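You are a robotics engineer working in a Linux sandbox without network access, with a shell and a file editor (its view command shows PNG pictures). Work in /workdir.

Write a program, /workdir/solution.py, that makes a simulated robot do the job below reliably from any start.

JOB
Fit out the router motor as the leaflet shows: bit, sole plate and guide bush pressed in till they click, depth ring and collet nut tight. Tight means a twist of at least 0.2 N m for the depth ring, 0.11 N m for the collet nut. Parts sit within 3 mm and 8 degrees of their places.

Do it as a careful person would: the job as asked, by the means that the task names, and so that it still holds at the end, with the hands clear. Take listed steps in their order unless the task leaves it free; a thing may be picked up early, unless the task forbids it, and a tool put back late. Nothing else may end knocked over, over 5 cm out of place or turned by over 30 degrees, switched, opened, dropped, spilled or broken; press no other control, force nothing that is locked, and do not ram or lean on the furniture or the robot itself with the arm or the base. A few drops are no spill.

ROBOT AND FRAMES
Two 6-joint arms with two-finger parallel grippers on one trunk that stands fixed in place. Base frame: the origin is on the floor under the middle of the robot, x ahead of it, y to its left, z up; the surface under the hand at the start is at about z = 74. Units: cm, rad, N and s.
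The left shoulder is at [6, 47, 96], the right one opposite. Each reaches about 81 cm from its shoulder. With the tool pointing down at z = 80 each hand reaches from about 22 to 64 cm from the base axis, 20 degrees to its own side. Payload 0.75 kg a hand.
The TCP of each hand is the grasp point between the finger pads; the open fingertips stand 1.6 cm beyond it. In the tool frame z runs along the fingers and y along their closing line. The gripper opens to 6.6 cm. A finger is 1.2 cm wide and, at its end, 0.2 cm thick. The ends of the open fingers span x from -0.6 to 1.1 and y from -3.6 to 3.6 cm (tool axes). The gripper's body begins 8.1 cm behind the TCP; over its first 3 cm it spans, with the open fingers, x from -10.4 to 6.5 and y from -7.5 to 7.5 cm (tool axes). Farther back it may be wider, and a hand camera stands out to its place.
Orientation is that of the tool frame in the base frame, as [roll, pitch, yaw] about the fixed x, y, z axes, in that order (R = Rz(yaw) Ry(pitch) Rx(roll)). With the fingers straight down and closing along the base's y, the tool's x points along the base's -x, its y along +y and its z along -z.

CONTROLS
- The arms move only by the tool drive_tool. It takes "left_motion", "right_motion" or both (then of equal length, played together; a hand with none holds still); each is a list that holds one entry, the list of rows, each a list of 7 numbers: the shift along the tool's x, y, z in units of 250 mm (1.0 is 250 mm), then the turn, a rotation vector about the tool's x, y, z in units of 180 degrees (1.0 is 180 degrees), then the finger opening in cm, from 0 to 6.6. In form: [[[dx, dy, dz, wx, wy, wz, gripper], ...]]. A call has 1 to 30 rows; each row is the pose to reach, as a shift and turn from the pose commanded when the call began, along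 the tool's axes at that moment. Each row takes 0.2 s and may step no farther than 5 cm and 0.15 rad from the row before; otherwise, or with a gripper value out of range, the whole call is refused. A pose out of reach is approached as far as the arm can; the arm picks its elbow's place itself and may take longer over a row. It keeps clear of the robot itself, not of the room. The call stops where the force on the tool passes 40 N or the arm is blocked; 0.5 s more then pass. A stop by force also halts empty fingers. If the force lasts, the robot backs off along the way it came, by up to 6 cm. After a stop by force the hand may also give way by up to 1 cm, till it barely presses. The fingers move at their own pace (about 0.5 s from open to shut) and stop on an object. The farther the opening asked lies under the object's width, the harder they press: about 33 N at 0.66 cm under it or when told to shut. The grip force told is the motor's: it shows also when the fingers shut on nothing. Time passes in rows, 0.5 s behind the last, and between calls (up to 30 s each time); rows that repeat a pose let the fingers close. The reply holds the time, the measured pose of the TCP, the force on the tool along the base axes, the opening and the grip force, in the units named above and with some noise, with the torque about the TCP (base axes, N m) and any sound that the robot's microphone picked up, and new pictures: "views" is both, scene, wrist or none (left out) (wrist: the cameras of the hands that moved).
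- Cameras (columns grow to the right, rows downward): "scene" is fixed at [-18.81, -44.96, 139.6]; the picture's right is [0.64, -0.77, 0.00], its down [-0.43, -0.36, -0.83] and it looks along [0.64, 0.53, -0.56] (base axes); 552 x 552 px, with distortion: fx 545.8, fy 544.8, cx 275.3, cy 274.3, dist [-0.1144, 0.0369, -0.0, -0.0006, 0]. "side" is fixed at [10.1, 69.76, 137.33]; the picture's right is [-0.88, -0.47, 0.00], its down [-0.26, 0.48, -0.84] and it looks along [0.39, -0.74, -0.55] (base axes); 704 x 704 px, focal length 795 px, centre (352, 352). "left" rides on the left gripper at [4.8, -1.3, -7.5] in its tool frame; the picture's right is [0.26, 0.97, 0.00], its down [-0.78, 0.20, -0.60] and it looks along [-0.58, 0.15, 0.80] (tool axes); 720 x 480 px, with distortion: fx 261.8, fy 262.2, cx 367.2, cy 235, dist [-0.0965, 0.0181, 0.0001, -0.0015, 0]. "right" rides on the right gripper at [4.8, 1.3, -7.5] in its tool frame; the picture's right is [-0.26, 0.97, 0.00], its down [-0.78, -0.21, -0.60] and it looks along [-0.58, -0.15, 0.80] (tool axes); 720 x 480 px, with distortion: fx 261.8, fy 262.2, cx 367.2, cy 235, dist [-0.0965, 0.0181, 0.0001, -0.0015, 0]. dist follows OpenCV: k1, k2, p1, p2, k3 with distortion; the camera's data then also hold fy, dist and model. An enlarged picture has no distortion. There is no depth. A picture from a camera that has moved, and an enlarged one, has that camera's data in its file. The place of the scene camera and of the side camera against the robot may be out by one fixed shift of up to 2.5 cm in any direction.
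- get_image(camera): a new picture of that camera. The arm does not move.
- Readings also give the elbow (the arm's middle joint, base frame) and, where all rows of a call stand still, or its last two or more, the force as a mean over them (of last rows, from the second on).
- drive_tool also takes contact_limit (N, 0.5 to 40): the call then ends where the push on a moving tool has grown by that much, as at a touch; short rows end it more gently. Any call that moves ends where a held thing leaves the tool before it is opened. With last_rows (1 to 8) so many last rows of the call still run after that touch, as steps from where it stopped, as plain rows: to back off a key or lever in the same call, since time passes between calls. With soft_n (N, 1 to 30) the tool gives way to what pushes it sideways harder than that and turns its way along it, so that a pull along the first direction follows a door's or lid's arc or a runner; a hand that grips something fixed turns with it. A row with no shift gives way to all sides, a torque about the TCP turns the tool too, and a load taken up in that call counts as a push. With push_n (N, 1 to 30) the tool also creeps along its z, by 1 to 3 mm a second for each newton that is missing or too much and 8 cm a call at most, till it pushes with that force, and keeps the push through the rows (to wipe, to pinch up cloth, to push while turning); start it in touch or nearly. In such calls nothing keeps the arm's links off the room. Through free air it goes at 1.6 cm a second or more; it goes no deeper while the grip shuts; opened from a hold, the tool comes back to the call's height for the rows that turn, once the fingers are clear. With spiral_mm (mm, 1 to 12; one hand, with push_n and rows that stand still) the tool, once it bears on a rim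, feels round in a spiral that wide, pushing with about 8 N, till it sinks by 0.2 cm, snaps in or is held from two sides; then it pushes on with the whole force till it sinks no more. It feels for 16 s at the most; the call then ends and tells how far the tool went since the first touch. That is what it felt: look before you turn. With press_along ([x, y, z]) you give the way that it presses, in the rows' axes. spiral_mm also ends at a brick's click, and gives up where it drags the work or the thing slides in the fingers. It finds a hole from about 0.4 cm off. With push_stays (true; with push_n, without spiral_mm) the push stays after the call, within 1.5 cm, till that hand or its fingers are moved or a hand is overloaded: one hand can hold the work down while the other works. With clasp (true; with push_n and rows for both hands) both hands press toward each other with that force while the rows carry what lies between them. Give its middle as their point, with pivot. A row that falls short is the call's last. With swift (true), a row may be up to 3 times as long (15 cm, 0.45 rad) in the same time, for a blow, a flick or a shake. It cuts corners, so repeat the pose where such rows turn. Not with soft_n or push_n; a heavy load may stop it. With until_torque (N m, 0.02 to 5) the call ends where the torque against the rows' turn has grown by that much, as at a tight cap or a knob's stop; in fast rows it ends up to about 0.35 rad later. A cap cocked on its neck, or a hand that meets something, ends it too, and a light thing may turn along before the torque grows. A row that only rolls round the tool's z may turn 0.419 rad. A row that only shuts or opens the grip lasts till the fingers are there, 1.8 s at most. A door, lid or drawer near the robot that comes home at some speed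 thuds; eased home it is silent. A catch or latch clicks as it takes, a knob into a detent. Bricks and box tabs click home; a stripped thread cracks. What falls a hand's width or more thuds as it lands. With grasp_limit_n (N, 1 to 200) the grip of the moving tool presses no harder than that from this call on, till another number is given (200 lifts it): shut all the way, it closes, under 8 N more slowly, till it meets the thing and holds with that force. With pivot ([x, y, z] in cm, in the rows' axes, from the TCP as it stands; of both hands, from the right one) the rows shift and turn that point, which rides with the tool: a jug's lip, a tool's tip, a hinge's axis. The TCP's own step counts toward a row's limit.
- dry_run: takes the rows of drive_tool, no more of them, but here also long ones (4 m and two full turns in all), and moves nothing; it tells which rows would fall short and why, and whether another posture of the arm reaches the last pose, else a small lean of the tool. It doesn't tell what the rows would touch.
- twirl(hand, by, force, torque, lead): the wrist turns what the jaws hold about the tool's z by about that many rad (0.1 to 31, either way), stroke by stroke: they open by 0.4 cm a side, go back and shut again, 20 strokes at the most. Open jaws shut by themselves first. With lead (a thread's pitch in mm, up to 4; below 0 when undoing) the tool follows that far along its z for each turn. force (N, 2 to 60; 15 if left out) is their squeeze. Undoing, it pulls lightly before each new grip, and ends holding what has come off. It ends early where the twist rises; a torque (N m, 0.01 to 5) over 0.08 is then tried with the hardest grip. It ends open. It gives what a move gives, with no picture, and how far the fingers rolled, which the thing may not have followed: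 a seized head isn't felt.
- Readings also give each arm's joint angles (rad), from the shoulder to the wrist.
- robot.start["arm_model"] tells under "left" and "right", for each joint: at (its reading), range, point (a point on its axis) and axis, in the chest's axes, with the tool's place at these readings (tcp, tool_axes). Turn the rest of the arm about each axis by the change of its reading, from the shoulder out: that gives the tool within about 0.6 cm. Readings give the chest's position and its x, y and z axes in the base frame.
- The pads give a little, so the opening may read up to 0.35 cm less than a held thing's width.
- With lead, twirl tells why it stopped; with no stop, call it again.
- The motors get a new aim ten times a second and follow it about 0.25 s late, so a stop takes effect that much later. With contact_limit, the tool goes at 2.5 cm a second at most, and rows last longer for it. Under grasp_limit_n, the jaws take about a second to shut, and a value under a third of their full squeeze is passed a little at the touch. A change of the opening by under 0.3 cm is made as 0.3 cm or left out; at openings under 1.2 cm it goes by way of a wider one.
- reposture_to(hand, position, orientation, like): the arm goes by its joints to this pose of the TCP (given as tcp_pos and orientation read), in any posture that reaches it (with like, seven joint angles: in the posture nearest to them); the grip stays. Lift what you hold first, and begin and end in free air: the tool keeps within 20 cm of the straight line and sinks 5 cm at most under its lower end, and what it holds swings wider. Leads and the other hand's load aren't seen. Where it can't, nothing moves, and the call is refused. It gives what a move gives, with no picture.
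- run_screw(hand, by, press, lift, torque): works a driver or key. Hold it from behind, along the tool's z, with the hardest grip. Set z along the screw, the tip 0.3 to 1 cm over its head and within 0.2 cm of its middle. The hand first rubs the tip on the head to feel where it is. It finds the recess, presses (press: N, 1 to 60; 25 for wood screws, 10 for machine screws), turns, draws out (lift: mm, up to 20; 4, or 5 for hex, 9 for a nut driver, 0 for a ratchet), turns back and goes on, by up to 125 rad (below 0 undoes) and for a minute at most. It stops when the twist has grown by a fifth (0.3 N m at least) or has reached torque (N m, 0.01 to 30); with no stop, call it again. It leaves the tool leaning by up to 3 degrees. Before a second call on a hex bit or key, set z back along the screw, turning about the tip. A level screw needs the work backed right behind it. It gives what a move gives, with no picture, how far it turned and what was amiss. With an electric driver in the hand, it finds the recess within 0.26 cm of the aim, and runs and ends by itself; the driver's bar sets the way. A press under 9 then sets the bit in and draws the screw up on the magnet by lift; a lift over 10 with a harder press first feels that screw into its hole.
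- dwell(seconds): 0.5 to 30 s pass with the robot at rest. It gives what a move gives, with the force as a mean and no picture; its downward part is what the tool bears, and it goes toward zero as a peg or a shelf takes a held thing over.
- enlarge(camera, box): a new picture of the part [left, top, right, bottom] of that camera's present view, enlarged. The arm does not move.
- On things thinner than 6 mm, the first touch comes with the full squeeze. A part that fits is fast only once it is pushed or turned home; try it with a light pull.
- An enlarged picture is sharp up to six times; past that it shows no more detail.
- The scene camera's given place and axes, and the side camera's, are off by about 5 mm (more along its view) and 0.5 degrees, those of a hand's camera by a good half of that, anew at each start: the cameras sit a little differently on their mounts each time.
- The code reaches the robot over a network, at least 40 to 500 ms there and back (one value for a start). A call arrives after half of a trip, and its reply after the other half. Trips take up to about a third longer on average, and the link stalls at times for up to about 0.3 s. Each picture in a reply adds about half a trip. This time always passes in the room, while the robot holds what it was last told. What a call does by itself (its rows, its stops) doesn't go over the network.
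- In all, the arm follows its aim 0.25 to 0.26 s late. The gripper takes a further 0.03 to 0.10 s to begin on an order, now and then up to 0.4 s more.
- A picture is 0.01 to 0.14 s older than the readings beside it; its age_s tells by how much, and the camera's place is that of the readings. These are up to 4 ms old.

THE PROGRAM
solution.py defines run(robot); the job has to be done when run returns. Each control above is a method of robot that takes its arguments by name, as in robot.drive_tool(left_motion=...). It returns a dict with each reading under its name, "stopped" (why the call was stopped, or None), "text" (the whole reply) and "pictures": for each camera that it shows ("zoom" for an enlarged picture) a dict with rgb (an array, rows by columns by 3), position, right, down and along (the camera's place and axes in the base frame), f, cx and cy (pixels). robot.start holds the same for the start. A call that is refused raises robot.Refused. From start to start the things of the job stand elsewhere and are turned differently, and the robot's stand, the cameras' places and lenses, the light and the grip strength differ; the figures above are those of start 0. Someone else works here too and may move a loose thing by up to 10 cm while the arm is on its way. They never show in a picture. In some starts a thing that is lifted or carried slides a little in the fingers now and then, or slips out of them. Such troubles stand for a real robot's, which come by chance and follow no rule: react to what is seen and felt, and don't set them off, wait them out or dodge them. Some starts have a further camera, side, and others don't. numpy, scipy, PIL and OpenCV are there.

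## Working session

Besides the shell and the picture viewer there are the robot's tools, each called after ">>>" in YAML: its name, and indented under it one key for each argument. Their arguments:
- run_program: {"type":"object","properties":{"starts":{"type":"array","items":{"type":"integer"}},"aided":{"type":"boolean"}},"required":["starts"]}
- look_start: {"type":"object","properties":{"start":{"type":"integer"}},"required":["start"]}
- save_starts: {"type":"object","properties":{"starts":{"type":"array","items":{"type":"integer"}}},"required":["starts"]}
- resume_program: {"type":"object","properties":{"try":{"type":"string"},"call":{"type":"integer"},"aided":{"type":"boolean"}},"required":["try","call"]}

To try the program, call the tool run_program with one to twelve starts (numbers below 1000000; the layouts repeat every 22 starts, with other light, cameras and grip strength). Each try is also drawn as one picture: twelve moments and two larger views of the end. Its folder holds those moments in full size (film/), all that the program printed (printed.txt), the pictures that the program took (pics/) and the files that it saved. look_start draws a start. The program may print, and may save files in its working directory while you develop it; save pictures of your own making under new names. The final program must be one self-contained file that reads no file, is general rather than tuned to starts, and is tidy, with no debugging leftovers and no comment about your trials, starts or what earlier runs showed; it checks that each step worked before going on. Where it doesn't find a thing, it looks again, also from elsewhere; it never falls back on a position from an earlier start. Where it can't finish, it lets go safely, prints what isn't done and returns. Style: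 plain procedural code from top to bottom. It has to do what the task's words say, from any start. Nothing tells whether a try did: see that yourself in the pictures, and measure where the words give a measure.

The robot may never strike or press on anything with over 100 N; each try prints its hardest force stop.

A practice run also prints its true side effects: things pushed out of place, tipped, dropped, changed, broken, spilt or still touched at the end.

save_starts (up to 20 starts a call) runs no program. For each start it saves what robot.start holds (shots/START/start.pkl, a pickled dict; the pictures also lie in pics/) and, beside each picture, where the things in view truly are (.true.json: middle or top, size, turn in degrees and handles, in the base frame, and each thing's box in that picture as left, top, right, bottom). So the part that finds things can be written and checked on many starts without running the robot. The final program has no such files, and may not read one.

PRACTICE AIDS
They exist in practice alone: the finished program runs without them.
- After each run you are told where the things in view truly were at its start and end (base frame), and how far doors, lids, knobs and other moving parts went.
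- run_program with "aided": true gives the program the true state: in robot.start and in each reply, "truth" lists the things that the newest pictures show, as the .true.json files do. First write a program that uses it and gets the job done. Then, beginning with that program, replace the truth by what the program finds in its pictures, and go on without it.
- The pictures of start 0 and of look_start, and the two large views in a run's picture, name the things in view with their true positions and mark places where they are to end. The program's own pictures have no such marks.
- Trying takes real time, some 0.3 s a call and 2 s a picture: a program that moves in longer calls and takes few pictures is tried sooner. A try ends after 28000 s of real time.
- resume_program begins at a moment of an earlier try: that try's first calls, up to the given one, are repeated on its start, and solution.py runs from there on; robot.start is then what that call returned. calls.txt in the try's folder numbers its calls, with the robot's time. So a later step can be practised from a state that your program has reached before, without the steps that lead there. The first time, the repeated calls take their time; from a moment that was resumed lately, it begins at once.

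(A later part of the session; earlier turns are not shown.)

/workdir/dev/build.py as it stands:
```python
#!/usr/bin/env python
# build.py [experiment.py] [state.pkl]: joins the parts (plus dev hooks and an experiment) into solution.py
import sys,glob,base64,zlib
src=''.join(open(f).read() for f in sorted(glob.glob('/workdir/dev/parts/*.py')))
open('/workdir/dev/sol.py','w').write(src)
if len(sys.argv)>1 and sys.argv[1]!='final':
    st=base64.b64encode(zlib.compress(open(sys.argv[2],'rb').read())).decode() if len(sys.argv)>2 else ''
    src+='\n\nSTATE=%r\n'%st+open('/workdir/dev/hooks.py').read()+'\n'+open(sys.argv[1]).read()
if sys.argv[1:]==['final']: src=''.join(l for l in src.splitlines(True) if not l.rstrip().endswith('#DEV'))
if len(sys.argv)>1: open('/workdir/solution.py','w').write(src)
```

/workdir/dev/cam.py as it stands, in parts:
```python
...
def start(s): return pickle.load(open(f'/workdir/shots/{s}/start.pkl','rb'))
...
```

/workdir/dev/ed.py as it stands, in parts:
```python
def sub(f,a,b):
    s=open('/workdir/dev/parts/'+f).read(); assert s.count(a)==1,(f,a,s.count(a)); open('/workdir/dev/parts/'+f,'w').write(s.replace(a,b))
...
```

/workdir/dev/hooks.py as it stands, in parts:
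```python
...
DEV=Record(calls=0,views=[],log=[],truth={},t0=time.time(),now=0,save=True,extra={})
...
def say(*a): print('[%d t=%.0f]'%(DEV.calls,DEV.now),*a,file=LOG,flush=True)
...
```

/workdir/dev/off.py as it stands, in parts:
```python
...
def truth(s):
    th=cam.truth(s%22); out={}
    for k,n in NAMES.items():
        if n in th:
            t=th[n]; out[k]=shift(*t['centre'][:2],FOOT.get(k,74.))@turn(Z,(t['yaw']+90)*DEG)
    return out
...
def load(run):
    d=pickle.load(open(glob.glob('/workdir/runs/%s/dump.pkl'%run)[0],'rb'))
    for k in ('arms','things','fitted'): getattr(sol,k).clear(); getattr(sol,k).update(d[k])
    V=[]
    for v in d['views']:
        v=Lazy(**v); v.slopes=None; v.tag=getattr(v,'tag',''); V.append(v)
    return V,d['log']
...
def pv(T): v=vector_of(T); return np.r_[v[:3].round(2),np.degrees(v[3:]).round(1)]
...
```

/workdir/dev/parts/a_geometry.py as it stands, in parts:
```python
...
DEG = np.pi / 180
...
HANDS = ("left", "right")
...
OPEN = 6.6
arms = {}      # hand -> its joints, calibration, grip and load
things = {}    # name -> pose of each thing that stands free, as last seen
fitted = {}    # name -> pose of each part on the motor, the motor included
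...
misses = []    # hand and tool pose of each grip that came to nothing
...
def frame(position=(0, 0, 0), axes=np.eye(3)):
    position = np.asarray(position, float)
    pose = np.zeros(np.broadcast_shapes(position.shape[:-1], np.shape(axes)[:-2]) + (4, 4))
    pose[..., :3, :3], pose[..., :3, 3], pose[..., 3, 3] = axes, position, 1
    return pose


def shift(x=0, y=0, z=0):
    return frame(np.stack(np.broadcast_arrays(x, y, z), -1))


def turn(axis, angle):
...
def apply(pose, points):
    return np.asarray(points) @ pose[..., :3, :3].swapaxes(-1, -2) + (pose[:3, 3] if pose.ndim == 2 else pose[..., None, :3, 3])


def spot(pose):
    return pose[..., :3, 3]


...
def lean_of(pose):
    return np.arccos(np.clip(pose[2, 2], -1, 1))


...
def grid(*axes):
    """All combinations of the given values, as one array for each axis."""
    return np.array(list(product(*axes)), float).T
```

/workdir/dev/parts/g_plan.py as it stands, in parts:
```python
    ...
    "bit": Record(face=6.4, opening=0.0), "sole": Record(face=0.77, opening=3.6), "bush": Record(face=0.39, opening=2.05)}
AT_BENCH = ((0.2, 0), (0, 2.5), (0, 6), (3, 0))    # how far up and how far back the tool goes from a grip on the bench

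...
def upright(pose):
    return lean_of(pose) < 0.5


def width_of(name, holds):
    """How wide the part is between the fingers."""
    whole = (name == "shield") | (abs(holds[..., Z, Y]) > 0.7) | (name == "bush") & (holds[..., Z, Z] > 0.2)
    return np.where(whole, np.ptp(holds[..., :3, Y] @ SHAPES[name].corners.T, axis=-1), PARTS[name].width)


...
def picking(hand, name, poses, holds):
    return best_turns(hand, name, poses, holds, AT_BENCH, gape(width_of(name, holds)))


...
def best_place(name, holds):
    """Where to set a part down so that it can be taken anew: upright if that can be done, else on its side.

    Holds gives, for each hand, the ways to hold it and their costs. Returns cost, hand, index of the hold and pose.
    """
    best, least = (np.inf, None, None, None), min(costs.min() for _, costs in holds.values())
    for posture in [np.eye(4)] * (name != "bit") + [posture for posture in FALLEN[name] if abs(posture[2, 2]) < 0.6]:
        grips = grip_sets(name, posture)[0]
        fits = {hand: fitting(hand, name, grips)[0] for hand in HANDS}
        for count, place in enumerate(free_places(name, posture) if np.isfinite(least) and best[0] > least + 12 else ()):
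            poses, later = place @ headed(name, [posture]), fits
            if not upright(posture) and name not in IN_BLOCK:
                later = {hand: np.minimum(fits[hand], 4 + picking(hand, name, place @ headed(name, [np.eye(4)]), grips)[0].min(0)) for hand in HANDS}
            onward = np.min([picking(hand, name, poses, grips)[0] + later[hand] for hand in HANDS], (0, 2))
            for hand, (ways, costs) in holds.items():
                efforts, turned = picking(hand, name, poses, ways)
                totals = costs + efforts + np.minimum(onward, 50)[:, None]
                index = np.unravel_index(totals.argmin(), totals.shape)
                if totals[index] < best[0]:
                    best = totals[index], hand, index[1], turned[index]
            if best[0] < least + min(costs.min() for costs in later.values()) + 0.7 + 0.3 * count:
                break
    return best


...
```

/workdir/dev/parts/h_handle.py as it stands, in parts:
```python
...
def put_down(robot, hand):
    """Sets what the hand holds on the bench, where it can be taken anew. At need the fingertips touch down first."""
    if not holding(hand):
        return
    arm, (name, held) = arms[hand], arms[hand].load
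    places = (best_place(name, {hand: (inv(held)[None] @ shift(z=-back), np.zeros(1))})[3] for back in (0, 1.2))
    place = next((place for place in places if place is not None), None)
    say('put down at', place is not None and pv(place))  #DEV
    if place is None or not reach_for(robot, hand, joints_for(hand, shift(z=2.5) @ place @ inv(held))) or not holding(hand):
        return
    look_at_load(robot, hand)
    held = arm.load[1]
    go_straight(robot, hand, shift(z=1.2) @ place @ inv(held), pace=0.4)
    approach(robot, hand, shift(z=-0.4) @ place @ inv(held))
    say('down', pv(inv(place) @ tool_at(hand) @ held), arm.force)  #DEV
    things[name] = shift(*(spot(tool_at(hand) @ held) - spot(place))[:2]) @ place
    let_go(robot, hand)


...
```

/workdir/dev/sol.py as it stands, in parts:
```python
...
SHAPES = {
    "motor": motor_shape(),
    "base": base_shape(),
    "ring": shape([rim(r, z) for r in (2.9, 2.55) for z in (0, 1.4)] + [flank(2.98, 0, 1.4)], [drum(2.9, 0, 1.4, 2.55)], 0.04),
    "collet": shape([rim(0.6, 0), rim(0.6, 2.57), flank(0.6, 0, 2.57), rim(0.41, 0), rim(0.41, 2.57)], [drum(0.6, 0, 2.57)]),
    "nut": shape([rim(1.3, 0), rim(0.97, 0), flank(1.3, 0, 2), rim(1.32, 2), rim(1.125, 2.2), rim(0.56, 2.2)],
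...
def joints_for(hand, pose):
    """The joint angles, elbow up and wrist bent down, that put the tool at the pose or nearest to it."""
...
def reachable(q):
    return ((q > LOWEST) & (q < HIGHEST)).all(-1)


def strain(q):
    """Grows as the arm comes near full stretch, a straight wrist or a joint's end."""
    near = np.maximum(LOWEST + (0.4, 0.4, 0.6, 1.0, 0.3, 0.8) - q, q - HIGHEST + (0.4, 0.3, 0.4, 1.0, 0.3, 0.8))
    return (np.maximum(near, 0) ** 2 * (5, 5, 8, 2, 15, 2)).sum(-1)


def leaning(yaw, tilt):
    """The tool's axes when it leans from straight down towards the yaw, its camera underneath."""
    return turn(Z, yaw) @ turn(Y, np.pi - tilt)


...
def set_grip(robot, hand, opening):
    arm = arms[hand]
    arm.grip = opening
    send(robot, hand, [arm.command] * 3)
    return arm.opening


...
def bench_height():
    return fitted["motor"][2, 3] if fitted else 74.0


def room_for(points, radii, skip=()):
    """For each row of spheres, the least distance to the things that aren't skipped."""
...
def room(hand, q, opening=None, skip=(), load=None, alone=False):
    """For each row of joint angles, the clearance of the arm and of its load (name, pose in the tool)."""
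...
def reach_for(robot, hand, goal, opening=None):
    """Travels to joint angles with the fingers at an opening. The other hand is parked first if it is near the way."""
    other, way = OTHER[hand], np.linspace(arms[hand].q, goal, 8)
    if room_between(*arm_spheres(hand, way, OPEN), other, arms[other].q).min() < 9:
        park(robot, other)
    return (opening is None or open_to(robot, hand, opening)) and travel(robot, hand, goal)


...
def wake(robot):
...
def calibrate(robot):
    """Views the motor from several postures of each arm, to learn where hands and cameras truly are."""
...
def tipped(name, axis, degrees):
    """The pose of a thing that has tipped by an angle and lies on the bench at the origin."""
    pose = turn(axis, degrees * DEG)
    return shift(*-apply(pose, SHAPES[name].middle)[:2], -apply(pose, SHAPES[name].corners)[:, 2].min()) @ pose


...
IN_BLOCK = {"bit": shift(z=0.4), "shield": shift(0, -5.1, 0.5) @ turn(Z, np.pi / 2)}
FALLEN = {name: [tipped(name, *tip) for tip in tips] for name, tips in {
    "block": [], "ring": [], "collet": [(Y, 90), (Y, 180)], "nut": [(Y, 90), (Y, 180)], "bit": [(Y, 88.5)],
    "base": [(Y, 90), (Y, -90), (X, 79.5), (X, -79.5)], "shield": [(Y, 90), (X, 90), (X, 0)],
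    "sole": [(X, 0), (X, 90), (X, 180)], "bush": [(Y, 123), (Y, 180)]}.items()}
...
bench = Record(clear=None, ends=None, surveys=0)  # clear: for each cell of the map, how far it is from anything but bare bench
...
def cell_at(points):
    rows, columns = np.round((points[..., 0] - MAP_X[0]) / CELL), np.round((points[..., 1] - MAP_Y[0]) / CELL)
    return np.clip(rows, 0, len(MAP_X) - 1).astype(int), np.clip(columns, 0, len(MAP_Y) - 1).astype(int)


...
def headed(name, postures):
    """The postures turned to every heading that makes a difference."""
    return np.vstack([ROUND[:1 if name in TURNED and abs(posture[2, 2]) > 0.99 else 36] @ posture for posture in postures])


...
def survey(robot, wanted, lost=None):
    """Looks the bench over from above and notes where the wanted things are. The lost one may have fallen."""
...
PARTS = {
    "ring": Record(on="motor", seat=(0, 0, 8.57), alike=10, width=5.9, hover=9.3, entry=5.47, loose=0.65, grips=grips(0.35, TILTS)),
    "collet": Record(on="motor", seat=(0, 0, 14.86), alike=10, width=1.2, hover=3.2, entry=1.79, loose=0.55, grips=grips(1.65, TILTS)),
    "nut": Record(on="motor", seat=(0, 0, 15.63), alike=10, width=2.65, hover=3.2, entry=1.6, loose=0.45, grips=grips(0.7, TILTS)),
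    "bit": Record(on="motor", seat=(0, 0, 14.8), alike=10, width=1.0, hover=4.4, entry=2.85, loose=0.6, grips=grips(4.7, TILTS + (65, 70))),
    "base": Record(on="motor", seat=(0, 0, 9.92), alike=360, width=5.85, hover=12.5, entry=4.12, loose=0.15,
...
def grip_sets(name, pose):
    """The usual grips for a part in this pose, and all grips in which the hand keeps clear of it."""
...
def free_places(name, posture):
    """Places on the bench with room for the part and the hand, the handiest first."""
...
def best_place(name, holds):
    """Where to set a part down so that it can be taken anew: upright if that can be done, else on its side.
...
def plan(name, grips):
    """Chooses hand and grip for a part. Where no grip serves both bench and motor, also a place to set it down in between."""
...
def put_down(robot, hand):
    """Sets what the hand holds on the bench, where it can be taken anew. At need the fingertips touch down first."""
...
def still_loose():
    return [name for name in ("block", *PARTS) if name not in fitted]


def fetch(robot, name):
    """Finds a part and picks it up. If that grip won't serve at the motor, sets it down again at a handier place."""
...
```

```bash
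cd /workdir/dev && python - <<'E'
import glob,cv2,numpy as np,re
fs=sorted(glob.glob('/workdir/runs/050_start175/pics/*_zoom.png'),key=lambda f:int(re.findall(r'(\d+)_zoom',f)[0]))
print(len(fs),[int(re.findall(r'(\d+)_zoom',f)[0]) for f in fs][-150:])
E
```

```text
299 [1021, 1022, 1024, 1025, 1027, 1028, 1032, 1033, 1035, 1036, 1038, 1039, 1041, 1042, 1044, 1045, 1047, 1048, 1050, 1052, 1055, 1057, 1071, 1077, 1078, 1080, 1081, 1083, 1084, 1086, 1087, 1089, 1090, 1092, 1093, 1096, 1097, 1099, 1100, 1102, 1103, 1105, 1106, 1108, 1109, 1111, 1112, 1114, 1117, 1119, 1121, 1123, 1125, 1127, 1130, 1131, 1133, 1134, 1136, 1137, 1139, 1140, 1142, 1143, 1145, 1146, 1149, 1150, 1152, 1153, 1155, 1156, 1158, 1159, 1161, 1162, 1164, 1165, 1168, 1170, 1172, 1174, 1177, 1179, 1192, 1195, 1228, 1230, 1241, 1243, 1262, 1264, 1284, 1285, 1287, 1288, 1290, 1291, 1293, 1294, 1296, 1297, 1299, 1300, 1303, 1304, 1306, 1307, 1309, 1310, 1312, 1313, 1315, 1316, 1318, 1319, 1321, 1323, 1327, 1329, 1341, 1343, 1364, 1366, 1377, 1379, 1402, 1404, 1415, 1417, 1438, 1440, 1452, 1454, 1478, 1480, 1491, 1493, 1518, 1520, 1532, 1535, 1556, 1558, 1568, 1570, 1593, 1595, 1608, 1610]
```

```bash
cd /workdir/dev && python - <<'E'
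import glob,cv2,numpy as np,re
ids=[1050,1052,1055,1057,1071,1114,1117,1119,1121,1123,1125,1127,1168,1170,1172,1174,1177,1179,1192,1195,1228,1230,1241,1243,1262,1264,1321,1323,1327,1329,1341,1343,1364,1366,1377,1379,1402,1404,1415,1417,1438,1440]
ims=[]
for i in ids:
    im=cv2.resize(cv2.imread('/workdir/runs/050_start175/pics/%d_zoom.png'%i),(270,180),interpolation=cv2.INTER_AREA)
    cv2.putText(im,str(i),(3,16),0,0.55,(0,255,255),2); ims.append(im)
cv2.imwrite('/workdir/dev/sheet175.png',np.vstack([np.hstack(ims[k:k+6]) for k in range(0,42,6)]))
E
```

```text
(no output)
```

View /workdir/dev/sheet175.png

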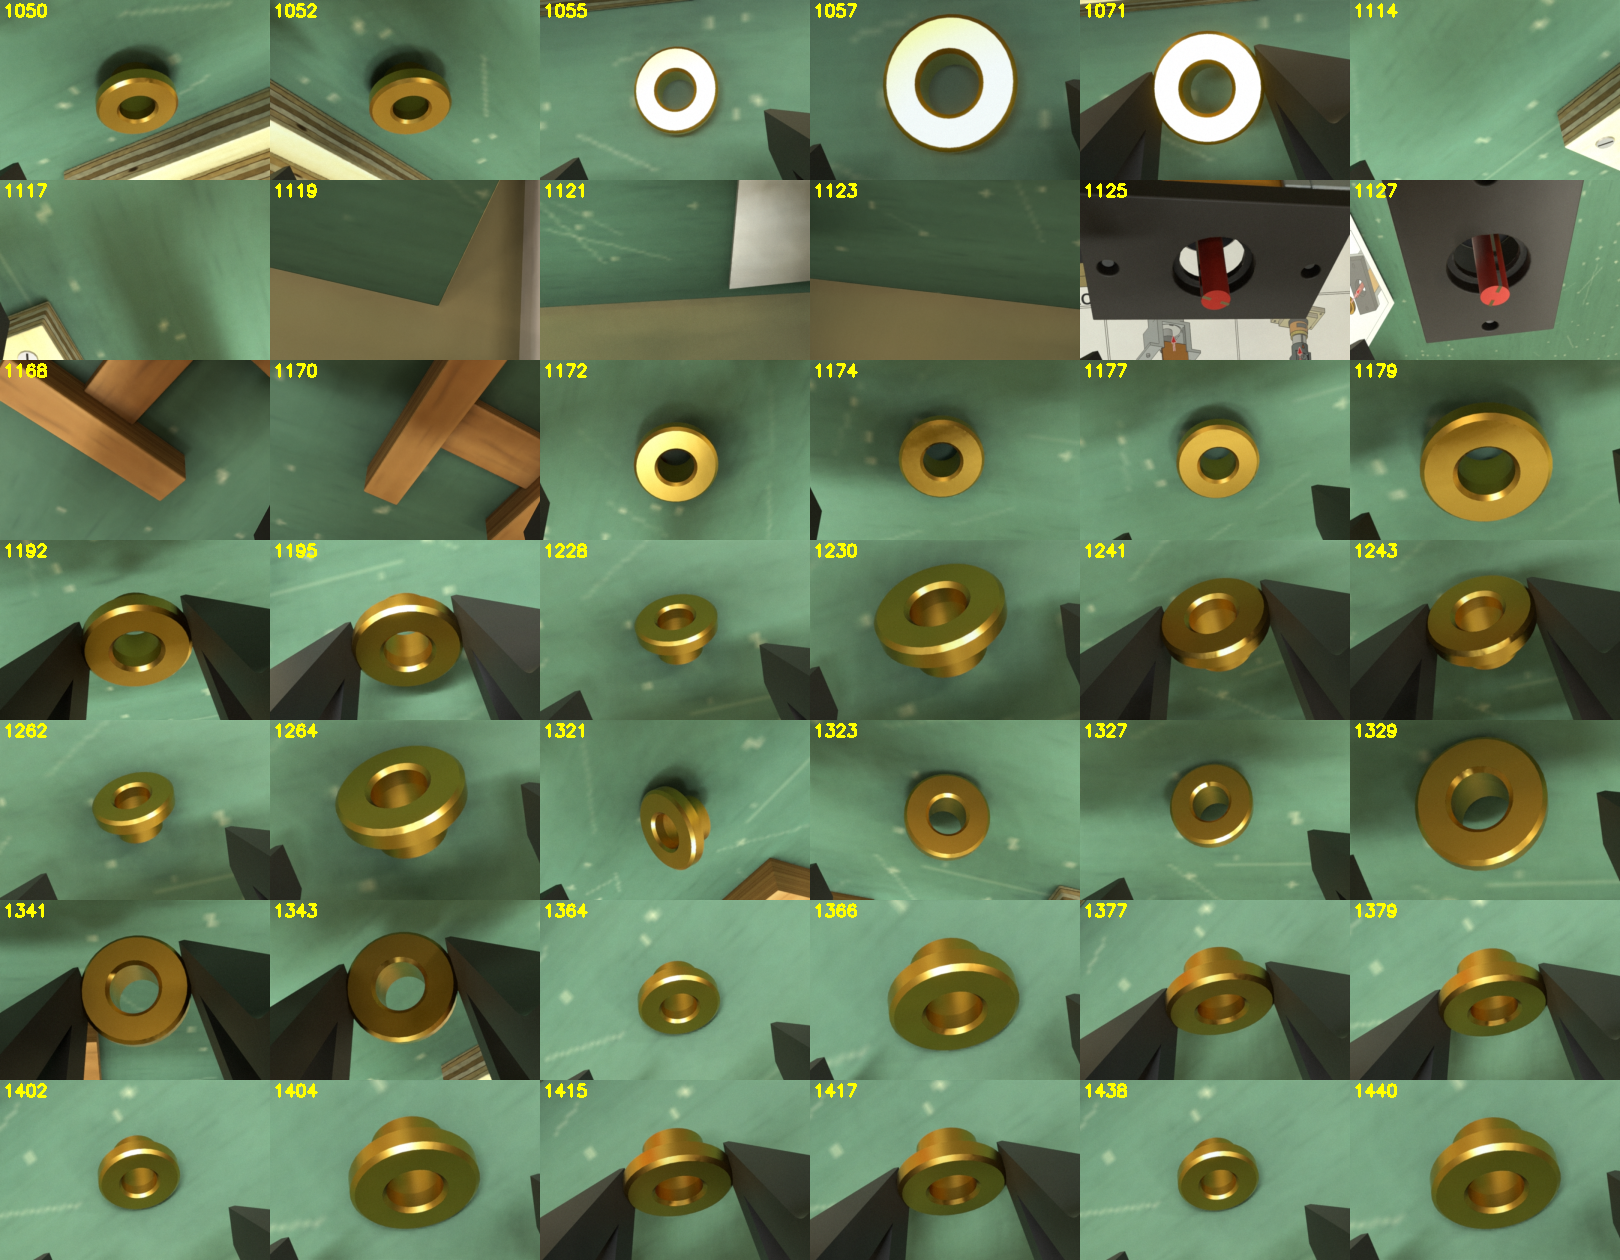

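```bash
cd /workdir/dev && ls *.py | tr '\n' ' '; grep -ln "FALLEN" t*.py | tr '\n' ' '; ls -t /workdir/runs | head -30 | tr '\n' ' '; ls /workdir/runs/046_start153 /workdir/runs/047_start154
```

```text
ba.py base.py brief.py build.py cam.py drops.py ds0.py e.py ed.py exp1.py exp2.py exp3.py final_044.py final_050.py fit.py full.py hooks.py kin.py mb.py models.py multi.py off.py plot.py sol.py t.py t10.py t11.py t12.py t13.py t14.py t15.py t16.py t17.py t18.py t19.py t2.py t20.py t21.py t22.py t23.py t24.py t25.py t26.py t27.py t28.py t29.py t3.py t30.py t4.py t5.py t6.py t7.py t8.py t9.py x1.py x10.py x11.py x12.py x13.py x14.py x15.py x16.py x17.py x18.py x19.py x2.py x20.py x3.py x4.py x5.py x6.py x7.py x8.py x9.py t11.py 050_start175 050_start171 050_start167 050_start170 050_start168 050_start172 050_start169 050_start176 050_start178 050_start174 050_start173 050_start177 049_start145 049_start159 049_start152 048_start145 048_start152 048_start159 048_start166 048_start161 047_start156 047_start160 047_start165 047_start166 047_start159 047_start157 047_start164 047_start155 047_start154 047_start161 /workdir/runs/046_start153:
calls.txt
dump.pkl
film
film.png
log.txt
pics
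printed.txt
solution.py
state_base.pkl
state_base_on.pkl
state_bit.pkl
state_bit_on.pkl
state_bush.pkl
state_bush_on.pkl
state_collet.pkl
state_collet_on.pkl
state_nut.pkl
state_nut_on.pkl
state_ring.pkl
state_ring_on.pkl
state_shield.pkl
state_shield_on.pkl
state_sole.pkl
state_sole_on.pkl

/workdir/runs/047_start154:
calls.txt
dump.pkl
film
film.png
log.txt
pics
printed.txt
solution.py
state_base.pkl
state_base_on.pkl
state_bit.pkl
state_bit_on.pkl
state_bush.pkl
state_bush_on.pkl
state_collet.pkl
state_collet_on.pkl
state_nut.pkl
state_nut_on.pkl
state_ring.pkl
state_ring_on.pkl
state_shield.pkl
state_shield_on.pkl
state_sole.pkl
state_sole_on.pkl
```

```bash
cd /workdir/dev && cat t11.py off.py; cat drops.py | head -40; grep -l "slip\|LOST\|left the tool" /workdir/runs/04[0-9]*/log.txt | wc -l; grep -H "PLAN bush" /workdir/runs/0[34]*/log.txt | awk -F: '{c[$1]++} END{for(k in c) if(c[k]>1) print k,c[k]}' | sort
```

```text
# offline: recognise dropped parts
from t10 import *
import time
def cases(s):
    V,log=load('037_start%d'%s); tr=[l for l in log if l['kind']=='truth'][0]['truth']
    views=survey_views(V,1); first=[l for l in log if l['kind']=='survey'][0]['things']
    things.clear(); things['trunk']=np.eye(4); things['rest']=first['rest']; fills=map_bench(views)
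    sc,things['block']=match(views,'block',likely_places(fills,'block',[np.eye(4)],1)[0],STANDING)
    return V,log,tr,views,fills
if __name__=='__main__':
  names_all=list(T); RAD=dict(ring=2.9,collet=1.2,nut=1.4,bit=2.5,base=5,shield=2.8,sole=4.2,bush=1.45); names=sys.argv[1].split(','); ims=[]
  for s in (8,11,13,14,15,16,17,18,19,21):
    V,log,tr,views,fills=cases(s)
    OFF=(spot(things['block'])-tr['collet block']['centre'])[:2]
    for name in names:
        t=tr[T[name]]; c=np.array(t['centre']); t0=time.time()
        close=[V[l['view']] for l in log if l['kind']=='close' and l['name']==name]
        if not close: continue
        for o in names_all:
            things.pop('x'+o,None)
            if o!=name and tr[T[o]]['centre'][2]>70:
                SHAPES['x'+o]=shape([],[drum(RAD[o],0,tr[T[o]]['foot_top_z'][1]-74)]); things['x'+o]=shift(*tr[T[o]]['centre'][:2],74)@shift(*OFF)
        ALL=([LAID_OUT[name]] if name in LAID_OUT else [])+FALLEN[name]; places=likely_places(fills,name,ALL,10)
        for o in names_all: things.pop('x'+o,None)
        d=[min(norm(apply(p,SHAPES[name].middle)[:2]-c[:2]) for p in P) for P in places]; k=int(np.argmin(d))
        far=[match(views,name,P,STANDING)[0] for P in places[:3]+[places[k]]]
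        each=[match(close,name,[places[k][0]@inv(headed(name,ALL)[0])@q for q in headed(name,[p])],STANDING)[0] for p in ALL]
        sc,pose=recognise(close,name,places[k])
        print(s,name,'true z %.1f tilt %d | rank %d d %.1f far'%(c[2],t['tilt'],k,d[k]),np.round(far,2),'each',np.round(each,2),'=> %.2f tilt %.0f err'%(sc,np.degrees(lean_of(pose))),(apply(pose,SHAPES[name].middle)-c).round(1),'%.0fs'%(time.time()-t0),flush=True)
        v=close[0]; sh=SLIT_COLLET if name=='collet' else SHAPES[name]; p=slide(v,sh,pose,0.6)[0]; p=fit([v],sh,p,STANDING,10)[0]
        im=draw(v,sh,p); top=pixels(v,apply(p,SHAPES[name].middle*2)); cv2.circle(im,tuple(top.astype(int).tolist()),7,(0,0,255),-1)
        im=cv2.resize(im[30:450,150:570][::-1,::-1].copy(),(280,280),interpolation=cv2.INTER_AREA); cv2.putText(im,'%d %.2f'%(s,sc),(3,14),0,0.5,(255,255,255)); ims.append(im)
  save(ims,5,sys.argv[2] if sys.argv[2:] else 'a',flip=False)
import sys,pickle,re,glob,importlib
sys.path.insert(0,'/workdir/dev')
import sol
from sol import *
from plot import grid as mosaic, plot
import cam
np.set_printoptions(suppress=True,precision=3,linewidth=220)
NAMES={'collet':'collet','base':'router base','shield':'chip shield','ring':'depth ring','nut':'collet nut','bit':'template bit','sole':'sole plate','bush':'guide bush','block':'collet block','leaflet':'leaflet'}
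FOOT={'shield':74.5,'bit':74.4,'sole':75.4}
def truth(s):
    th=cam.truth(s%22); out={}
    for k,n in NAMES.items():
        if n in th:
            t=th[n]; out[k]=shift(*t['centre'][:2],FOOT.get(k,74.))@turn(Z,(t['yaw']+90)*DEG)
    return out
class Lazy:
    def __init__(s,**k): s.__dict__.update(k)
    def __getattr__(s,k):
        if k=='image':
            s.image=cv2.imdecode(s.png,1).astype(np.float32); return s.image
        raise AttributeError(k)
def load(run):
    d=pickle.load(open(glob.glob('/workdir/runs/%s/dump.pkl'%run)[0],'rb'))
    for k in ('arms','things','fitted'): getattr(sol,k).clear(); getattr(sol,k).update(d[k])
    V=[]
    for v in d['views']:
        v=Lazy(**v); v.slopes=None; v.tag=getattr(v,'tag',''); V.append(v)
    return V,d['log']
sol.say=lambda *a:None
def pv(T): v=vector_of(T); return np.r_[v[:3].round(2),np.degrees(v[3:]).round(1)]
def bgr(v,scale=1): return cv2.resize(np.clip(v.image[:,:,::-1],0,255).astype(np.uint8),None,fx=scale,fy=scale,interpolation=cv2.INTER_CUBIC if scale>1 else cv2.INTER_AREA)
def draw(v,shape,T,screens=(),im=None,scale=1):
    if im is None: im=bgr(v,scale)
    P,uv,n=edges_in_view(v,shape,T,screens)
    if len(uv):
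        o,w=changes_across(v,uv,n,4); k=(w*np.exp(-.5*o**2)).sum(1)
        for p,a in zip(uv,k): cv2.circle(im,tuple(int(x) for x in ((p+.5)*scale-.5)*16),16,(0,255,0) if a>.15 else (255,0,255),-1,cv2.LINE_AA,4)
    return im
def save(ims,n,name='a',flip=True): cv2.imwrite('/workdir/tmp/%s.png'%name,mosaic([np.ascontiguousarray(i[::-1,::-1]) if flip else i for i in ims],n))
def show_measures(run,picks,scale=1,raw=False):
    V,log=load(run); ims=[]
    M=[l for l in log if l['kind']=='measure']
    for k in picks:
        l=M[k]; fitted.clear(); fitted.update(l['fitted']); st=stack(); F=[(finger_shape(o),T) for o,T in l['fingers']]
        for i,P in zip(l['views'],l['poses']):
            v=V[i]; v.pose=P
            if raw: ims.append(bgr(v,scale)); continue
            im=draw(v,st,fitted['motor'],F+[(SHAPES[l['name']],l['pose'])],scale=scale)
            ims.append(draw(v,SHAPES[l['name']],l['pose'],F+[(st,fitted['motor'])],im,scale))
    save(ims,2)
def edge_offsets(run,picks=None,name=None,shape=None,refit=True,reach=8):
    """per-edge signed offsets (cm) between model and picture, by parameter"""
    V,log=load(run); M=[l for l in log if l['kind']=='measure' and (name is None or l['name']==name)]
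    out=[]
    for l in (M if picks is None else [M[k] for k in picks]):
        fitted.clear(); fitted.update(l['fitted']); st=stack(); F=[(finger_shape(o),T) for o,T in l['fingers']]
        vs=[]
        for i,P in zip(l['views'],l['poses']): v=V[i]; v.pose=P; vs.append(v)
        out.append((vs,l['pose'],F+[(st,fitted['motor'])]))
    return out
def tune(cases,make,x0,steps,rounds=3):
    x=np.array(x0,float)
    def score(x):
        sh=make(*x); return np.mean([fit(vs,sh,T,(.1,.1,.1,.03,.03,.03),6,sc)[1] for vs,T,sc in cases])
    best=score(x); print(x,best)
    for r in range(rounds):
        for j,st in enumerate(steps):
            for sg in (1,-1):
                while st:
                    y=x.copy(); y[j]+=sg*st/1.6**r; s=score(y)
                    if s>best+1e-4: x,best=y,s
                    else: break
        print(x,best)
    return x
def experiment(robot):
    global send,pick
    rng=np.random.default_rng(int(robot.start['pictures']['left']['rgb'].sum()))
    todo=[str(n) for n in rng.choice(DROPS,COUNT,replace=False)]; say('will drop',todo); armed={}
    send0,pick0=send,pick
    def pick(robot,name,hand,grip,pose):
        ok=pick0(robot,name,hand,grip,pose)
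        if ok and name in todo: todo.remove(name); armed[hand]=int(rng.integers(2,7))
        return ok
    def send(robot,hand,commands):
        a=arms[hand]
        if hand in armed and a.load and len(commands)>8:
            n=armed.pop(hand); name=a.load[0]; send0(robot,hand,commands[:n])
            if a.load: say('DROP',name,pv(tool_at(hand)@a.load[1]))
            a.grip=min(OPEN,a.opening+1.5); send0(robot,hand,[commands[n-1]]*2+list(commands[n:n+1])); note(robot.dwell(seconds=1)); a.load=None; set_grip(robot,hand,0); take_command(robot,hand)
            return False
        return send0(robot,hand,commands)
    _run(robot)
DROPS=['collet','base','shield','sole','bush']; COUNT=3
81
/workdir/runs/036_start6/log.txt 2
/workdir/runs/038_start37/log.txt 10
/workdir/runs/038_start42/log.txt 2
/workdir/runs/041_start69/log.txt 2
/workdir/runs/041_start75/log.txt 2
/workdir/runs/041_start81/log.txt 3
/workdir/runs/042_start89/log.txt 2
/workdir/runs/042_start90/log.txt 2
/workdir/runs/042_start91/log.txt 2
/workdir/runs/042_start93/log.txt 2
/workdir/runs/042_start95/log.txt 2
/workdir/runs/042_start96/log.txt 2
/workdir/runs/042_start97/log.txt 2
/workdir/runs/042_start98/log.txt 2
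/workdir/runs/046_start147/log.txt 3
/workdir/runs/046_start149/log.txt 2
```

```bash
cd /workdir/dev && python build.py && cat > t31.py <<'E'
# offline: how many pick / put-down rounds till a fallen part can be fitted
from off import *
import time
def restore(run,tag):
    s=pickle.load(open('/workdir/runs/%s/state_%s.pkl'%(run,tag),'rb'))
    for k in('arms','things','fitted'): getattr(sol,k).clear(); getattr(sol,k).update(s[k])
    bench.clear=s['clear']/10; bench.ends=s['ends']; misses.clear()
def rounds(name,pose,verbose=False,most=8):
    things[name]=pose; trail=[]
    for k in range(most):
        job=next(filter(None,(sol.plan(name,g) for g in sol.grip_sets(name,things[name]))),None)
        if not job: trail.append('noplan'); break
        if job.place is None: trail.append('FIT'); break
        held=inv(job.grip); del things[name]
        place=None
        for back in (0,1.2):
            r=sol.best_place(name,{job.hand:(inv(held)[None]@shift(z=-back),np.zeros(1))})
            if r[3] is not None: place=r[3]; break
        if place is None: trail.append('noplace'); break
        trail.append('%s t%.0f>%.0f:%.0f'%(job.hand[0],180-np.degrees(lean_of(job.pose@job.grip)),180-np.degrees(lean_of(place@job.grip)),np.degrees(lean_of(place))))
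        if verbose: print(job.hand,'grip lean',np.degrees(lean_of(job.grip)).round(),'cost',r[0],'planned',pv(job.place),'chosen',pv(place))
        things[name]=place
    things.pop(name,None)
    return trail
if __name__=='__main__':
    restore('046_start153','sole')
    for posture in FALLEN['bush']:
        for yaw in range(0,360,60):
            t=time.time(); print(round(np.degrees(lean_of(posture))),yaw,rounds('bush',shift(40.1,-10.1,bench_height())@turn(Z,yaw*DEG)@posture),'%.0fs'%(time.time()-t),flush=True)
            if lean_of(posture)>3: break
E
python t31.py
```

```text
123 0 ['r t27>27:123', 'r t18>18:123', 'r t18>18:123', 'r t18>18:123', 'r t18>18:123', 'r t18>18:123', 'r t18>18:123', 'r t18>18:123'] 125s
123 60 ['r t3>3:123', 'r t18>18:123', 'r t18>18:123', 'r t18>18:123', 'r t18>18:123', 'r t18>18:123', 'r t18>18:123', 'r t18>18:123'] 119s
123 120 ['r t3>3:123', 'r t18>18:123', 'r t18>18:123', 'r t18>18:123', 'r t18>18:123', 'r t18>18:123', 'r t18>18:123', 'r t18>18:123'] 114s
123 180 ['r t48>48:123', 'r t48>48:123', 'r t48>48:123', 'r t48>48:123', 'r t48>48:123', 'r t48>48:123', 'r t48>48:123', 'r t48>48:123'] 97s
123 240 ['r t48>48:123', 'r t48>48:123', 'r t48>48:123', 'r t48>48:123', 'r t48>48:123', 'r t48>48:123', 'r t48>48:123', 'r t48>48:123'] 92s
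Still running in the background as job /tmp/bash_jobs.1000/d598f17ee3e1 (pid 11313).
```

```bash
kill -- -$(cat /tmp/bash_jobs.1000/d598f17ee3e1/pid); cd /workdir/dev && rm -rf parts_050 && cp -r parts parts_050 && python - <<'E'
from ed import sub
sub('g_plan.py','''AT_BENCH = (''','''RIGHTED = {"bit": [], "bush": [np.eye(4), tipped("bush", Y, 40)]}    # the postures in which a part stands up when let go, if not just upright
AT_BENCH = (''')
sub('g_plan.py','''def width_of(name, holds):''','''def landed(pose, height):
    """The pose in which a part comes to rest on a level at that height, when it is let go."""
    return shift(*spot(pose)[:2], height) if 0.1 < lean_of(pose) < 0.8 else pose


def width_of(name, holds):''')
sub('g_plan.py','''    for posture in [np.eye(4)] * (name != "bit") + [posture for posture in FALLEN[name] if abs(posture[2, 2]) < 0.6]:
        grips = grip_sets(name, posture)[0]
''','''    righted = RIGHTED.get(name, [np.eye(4)])
    for posture in righted + [posture for posture in FALLEN[name] if abs(posture[2, 2]) < 0.6]:
        lying = landed(posture, 0)
        grips = grip_sets(name, lying)[0]
''')
sub('g_plan.py','''            if not upright(posture) and name not in IN_BLOCK:
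                later = {hand: np.minimum(fits[hand], 4 + picking(hand, name, place @ headed(name, [np.eye(4)]), grips)[0].min(0)) for hand in HANDS}
            onward = np.min([picking(hand, name, poses, grips)[0] + later[hand] for hand in HANDS], (0, 2))
''','''            if not upright(lying) and name not in IN_BLOCK:
                later = {hand: np.minimum(fits[hand], 4 + picking(hand, name, place @ headed(name, righted), grips)[0].min(0)) for hand in HANDS}
            onward = np.min([picking(hand, name, place @ headed(name, [lying]), grips)[0] + later[hand] for hand in HANDS], (0, 2))
''')
sub('h_handle.py','''- spot(place))[:2]) @ place
''','''- spot(place))[:2]) @ landed(place, bench_height())
''')
E
python build.py && sed -i 's/things\[name\]=place$/things[name]=sol.landed(place,bench_height())/; s/most=8/most=5/' t31.py && timeout 550 python t31.py
```

```text
123 0 ['r t27>27:123', 'r t48>35:40', 'FIT'] 32s
123 60 ['r t3>3:123', 'r t48>35:40', 'FIT'] 32s
123 120 ['r t3>3:123', 'r t48>35:40', 'FIT'] 32s
123 180 ['r t48>35:40', 'FIT'] 6s
123 240 ['r t48>35:40', 'FIT'] 6s
123 300 ['r t48>35:40', 'FIT'] 6s
180 0 ['r t30>27:123', 'r t48>35:40', 'FIT'] 32s
```

```bash
cd /workdir/dev && cat > t32.py <<'E'
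from t31 import *
seed=int(sys.argv[1]); rng=np.random.default_rng(seed); order=list(PARTS)
runs=[r.split('/')[-1] for r in sorted(glob.glob('/workdir/runs/04[67]_start*'))]
names=sys.argv[3].split(',') if sys.argv[3:] else order[1:]
for rep in range(int(sys.argv[2])):
  for name in names:
    for posture in FALLEN[name]:
        run=str(rng.choice(runs)); restore(run,order[order.index(name)-1]); things.pop(name,None)
        for _ in range(500):
            p=np.array([rng.uniform(30,58),rng.uniform(-30,32),bench_height()])
            r=norm(apply(posture,SHAPES[name].corners)[:,:2],axis=1).max()
            if min(bench.clear[cell_at(p)],room_for(p[None,None]+(0,0,.5),0.)[0])>r+1.0: break
        yaw=rng.uniform(0,360); t=time.time()
        print(run,name,round(np.degrees(lean_of(posture))),p[:2].round(1),round(yaw),rounds(name,frame(p)@turn(Z,yaw*DEG)@posture),'%.0fs'%(time.time()-t),flush=True)
E
(OMP_NUM_THREADS=1 python t32.py 1 4 > o1.txt 2>&1 &); OMP_NUM_THREADS=1 python t32.py 2 4 > o2.txt 2>&1; sleep 20; cat o1.txt o2.txt | wc -l
```

```text
136
```

```bash
cd /workdir/dev && sleep 60; cat o1.txt o2.txt | wc -l; grep -hv "FIT" o1.txt o2.txt; echo; cat o1.txt o2.txt | awk '{n=gsub(/>/,">"); k=$2" "$3; c[k]++; s[k]=s[k]" "n} END{for(k in c) print k":"s[k]}' | sort
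```

```text
136

base 80: 1 1 1 0 0 0 1 0 0 1 0 1 1 1 0 1
base 90: 0 1 0 1 0 1 0 1 0 1 0 1 0 1 0 1
bit 88: 0 0 0 0 0 0 1 0
bush 123: 1 2 2 1 1 2 1 2
bush 180: 2 2 2 2 2 2 2 2
collet 180: 1 1 1 1 1 1 1 1
collet 90: 0 0 0 0 0 0 0 0
nut 180: 1 1 1 1 1 1 1 1
nut 90: 0 0 0 0 0 0 0 0
shield 0: 0 0 0 1 0 0 0 0
shield 90: 0 0 0 0 1 0 0 0 0 0 0 1 0 0 0 0
sole 0: 0 0 1 0 0 1 0 1
sole 180: 1 1 1 1 1 1 1 1
sole 90: 0 0 0 0 0 0 1 0
```

```bash
cd /workdir/dev && cat x20.py x18.py multi.py | head -70; for s in 154 155 157 160 164; do grep -h "checkpoint sole$" /workdir/runs/047_start$s/log.txt; done; grep -h "checkpoint sole$" /workdir/runs/046_start153/log.txt; cat brief.py | head -30
```

```text
def tr(robot,tag):
    robot.get_image(camera='scene'); t=DEV.truth.get('chip shield'); print('  ',tag,t and (t['centre'],t['tilt']),end=''); return t
def let_go(robot, hand):
    tr(robot,'held'); p0=spot(tool_at(hand))
    arms[hand].load = None
    set_grip(robot, hand, min(OPEN, arms[hand].opening + 1)); print(' moved',spot(tool_at(hand))-p0,end='')
    tr(robot,'open'); tr(robot,'later')
    withdraw(robot, hand)
    tr(robot,'away'); print()
def experiment(robot):
    wake(robot); calibrate(robot); survey(robot, still_loose())
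    global seat_of
    real=seat_of
    far=shift(57.5,9,bench_height())
    def seat_of(name): return far@frame(PARTS['base'].seat)@frame(PARTS['shield'].seat) if name=='shield' else real(name)
    name='shield'; G=grip_sets(name,things[name])[0]
    for k in range(4):
        picks={h:picking(h,name,things[name],G) for h in HANDS}
        cost,hand,hold,place=best_place(name,{h:(G,picks[h][0]) for h in HANDS})
        if not pick(robot,name,hand,G[hold],picks[hand][1][hold]): break
        put_down(robot,hand)
        if DEV.truth['chip shield']['tilt']>45: break
def experiment(robot):
    wake(robot)
    if not calibrate(robot): say('no calibration'); return
    survey(robot,still_loose()); say('survey', {key: pv(pose)[[0, 1, 5]].tolist() for key, pose in things.items()})
    DEV.extra['first']=len(DEV.views); DEV.log.append(dict(kind='survey',upto=len(DEV.views),things=dict(things)))
    rng=np.random.default_rng(int(abs(fitted['motor'][0,3])*1000))
    T={'collet':'collet','base':'router base','shield':'chip shield','ring':'depth ring','nut':'collet nut','bit':'template bit','sole':'sole plate','bush':'guide bush'}
    for name in PARTS:
        if name not in things: continue
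        fitted['base']=seat_of('base'); fitted['sole']=seat_of('sole'); keep={k:fitted.pop(k) for k in ('base','sole')}
        if PARTS[name].on!='motor': fitted['base']=keep['base']
        if name=='bush': fitted['sole']=keep['sole']
        job=plan(name)
        if job and pick(robot,name,job.hand,job.grip,job.pose):
            h=job.hand; a=arms[h]; costs,seats=fitting(h,name,inv(a.load[1])[None])
            goal=joints_for(h,seats[0]@shift(z=PARTS[name].hover)@inv(a.load[1]))
            if not np.isfinite(costs[0]): goal=joints_for(h,shift(z=15)@tool_at(h))
            path=np.linspace(a.q,goal,20); path=path[:int(rng.integers(6,12))]
            ok=room(h,path,load=a.load)>0.5
            if ok[2:].all(): follow(robot,h,path[1:])
            else: go_straight(robot,h,shift(z=7)@tool_at(h))
            at=tool_at(h)@a.load[1]; a.load=None
            set_grip(robot,h,OPEN); note(robot.dwell(seconds=2))
            park(robot,h)
            for c in ('scene',h): robot.get_image(camera=c)
            t=DEV.truth[T[name]]; say('DROP',name,'from',spot(at).round(1),'to',t['centre'],'tilt',t['tilt'],'yaw',t['yaw'],t['foot_top_z'])
            if name=='base': things['lump']=shift(*t['centre'][:2],74); SHAPES['lump']=shape([],[drum(7,0,10)])
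        for k in ('base','sole'): fitted.pop(k,None)
    n=len(DEV.views); survey(robot,[]); DEV.log.append(dict(kind='survey',start=n,upto=len(DEV.views),things=dict(things)))
    for c in ('scene',): robot.get_image(camera=c)
    for name in PARTS:
        p=np.array(DEV.truth[T[name]]['centre'],float)
        if p[2]<70: continue
        for h in HANDS:
            q=viewpoint(h,p,(15,18,22,27))
            if q is not None and reach_for(robot,h,q,OPEN):
                v=look_at(robot,h,p,SHAPES[name].size+1.5); robot.get_image(camera=h)
                DEV.log.append(dict(kind='close',name=name,view=v.index,truth=dict(DEV.truth[T[name]])))
    for h in HANDS: park(robot,h)
    DEV.log.append(dict(kind='truth',truth=dict(DEV.truth)))
def experiment(robot):
    global send,seat_of
    rng=np.random.default_rng(int(robot.start['pictures']['left']['rgb'].sum())); armed={}
    send0=send
    def seat_of(name):
        on=PARTS[name].on; return (fitted[on] if on in fitted else seat_of(on))@frame(PARTS[name].seat)
    def send(robot,hand,commands):
        a=arms[hand]
[937 t=1269] checkpoint sole
[894 t=1349] checkpoint sole
[813 t=1365] checkpoint sole
[1053 t=1462] checkpoint sole
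[957 t=1298] checkpoint sole
[951 t=1307] checkpoint sole
#!/usr/bin/env python
# brief.py RUN [starts]: the notable lines of each try's log
import sys,glob,re
for d in sorted(glob.glob('/workdir/runs/%s_start*'%sys.argv[1]),key=lambda d:int(d.split('start')[-1])):
    s=d.split('start')[-1]
    if sys.argv[2:] and s not in sys.argv[2:]: continue
    L=open(d+'/log.txt').read().splitlines(); print('==',s,int(s)%22,open(d+'/printed.txt').read().strip()[-300:],L[-1])
    out=[]; surveys=0
    for l in L:
        n=l.split(' ')[0][1:]; b=l.split('] ',1)[-1]
        if b.startswith('PLAN'): m=re.sub(r"[(),']|tilt ",'',b[5:]); out.append('\n  @%s %s'%(n,m.strip()))
        elif b.startswith('survey'):
            surveys+=1; miss=[k for k in ('block','sole','ring','base','nut','bush','collet') if "'%s'"%k not in b]
            out.append('\n  @%s SURVEY%s'%(n,' missing %s'%miss if surveys==1 and miss else ''))
        elif b.startswith('!!') and 'snap' not in b: out.append('{@%s %s}'%(n,b[3:130]))
        elif b.startswith(('LOST','NO WAY','put down','DROP','ADRIFT')): out.append('{@%s %s}'%(n,re.sub(' +',' ',b)[:42]))
        elif b.startswith('inspect'): v=b.split('] ',1)[1].replace('[',' ').replace(']','').split(); out.append('{i %s %s}'%(v[0],','.join('%.0f'%float(x) for x in v[1:4])))
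        elif b.startswith('gripped') and (float(b.split()[1])<.1): out.append('{@%s %s}'%(n,re.sub(' +',' ',b)))
        elif b.startswith('look') and float(b.split()[1])<.6: out.append('{@%s %s}'%(n,b[:9]))
        elif b.startswith('short') and float(b.split()[1])>.2: out.append('{@%s %s}'%(n,b[:10]))
        elif b.startswith('load'):
            v=[float(x) for x in re.search(r'slip \[(.*?)\]',b).group(1).split()]
            if float(b.split()[1])<.56 or max(map(abs,v[:3]))>.33 or max(map(abs,v[3:]))>2.5: out.append('{@%s load %s slip %s}'%(n,b.split()[1],v))
        elif b.startswith('locate') and float(b.split()[3])<.54: out.append('{@%s %s}'%(n,' '.join(b.split()[:4])))
        elif b.startswith('pressed'): out.append('p%.0f'%float(re.search(r'\[(.*?)\]',b).group(1).split()[2]))
        elif b.startswith('open '): out.append('%.1f'%max([float(x) for x in b.split(':')[1].split('open')[0].split()] or [-1]))
    txt=' '.join(out)
    txt=re.sub(r'(0\.[01] ){3,}','~ ',txt); lines=txt.split('\n'); txt='\n'.join(lines if len(lines)<22 else lines[:18]+['...']+lines[-2:])
    print(re.sub(r'\n  @\d+ (\w+) [\d.]+ (\w)\w+ (\d+) (?=\n|$|p\d\d (?:\n|$))',r' \1:\2\3 ',txt))
```

```bash
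cd /workdir/dev && cat > x21.py <<'E'
def experiment(robot):
    global seat_of
    rng=np.random.default_rng(int(robot.start['pictures']['left']['rgb'].sum()))
    def seat_of(name):
        on=PARTS[name].on; return (fitted[on] if on in fitted else seat_of(on))@frame(PARTS[name].seat)
    def tr(tag):
        robot.get_image(camera='scene'); robot.get_image(camera='left'); robot.get_image(camera='right'); t=DEV.truth.get('guide bush'); say('TRUE',tag,t and (t['centre'],t['tilt'])); return t
    wake(robot); calibrate(robot); survey(robot, still_loose()); name='bush'
    for rep in range(4):
        n=0
        while n<9 and not any(map(holding,HANDS)):
            fetch(robot,name); n+=1
            if not any(map(holding,HANDS)): tr('after round')
        hand=next(filter(holding,HANDS),None); t=tr('held')
        print(rep,'rounds',n,hand,t and t['tilt'])
        if hand is None or rep==3: break
        a=arms[hand]; best=None
        for place in free_places(name,np.eye(4)):
            yaw,tilt,up=grid(np.arange(0,360,10)*DEG,np.array([-60,-70,-50,-40])*DEG,[7,10])
            q=joints_for(hand,shift(z=up)@place@leaning(yaw,tilt)); ok=reachable(q)&(room(hand,q,OPEN,alone=True)>1)
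            if ok.any():
                c=np.where(ok,strain(q)+3*tilt+0.3*up,np.inf); best=q[c.argmin()]; break
        if best is not None and reach_for(robot,hand,best):
            a.load=None; set_grip(robot,hand,4); robot.dwell(seconds=1.5)
        else: say('no way'); put_down(robot,hand)
        t=tr('dropped'); print('  dropped tilt',t['tilt'],t['centre'])
E
python build.py x21.py
```

```text
(no output)
```

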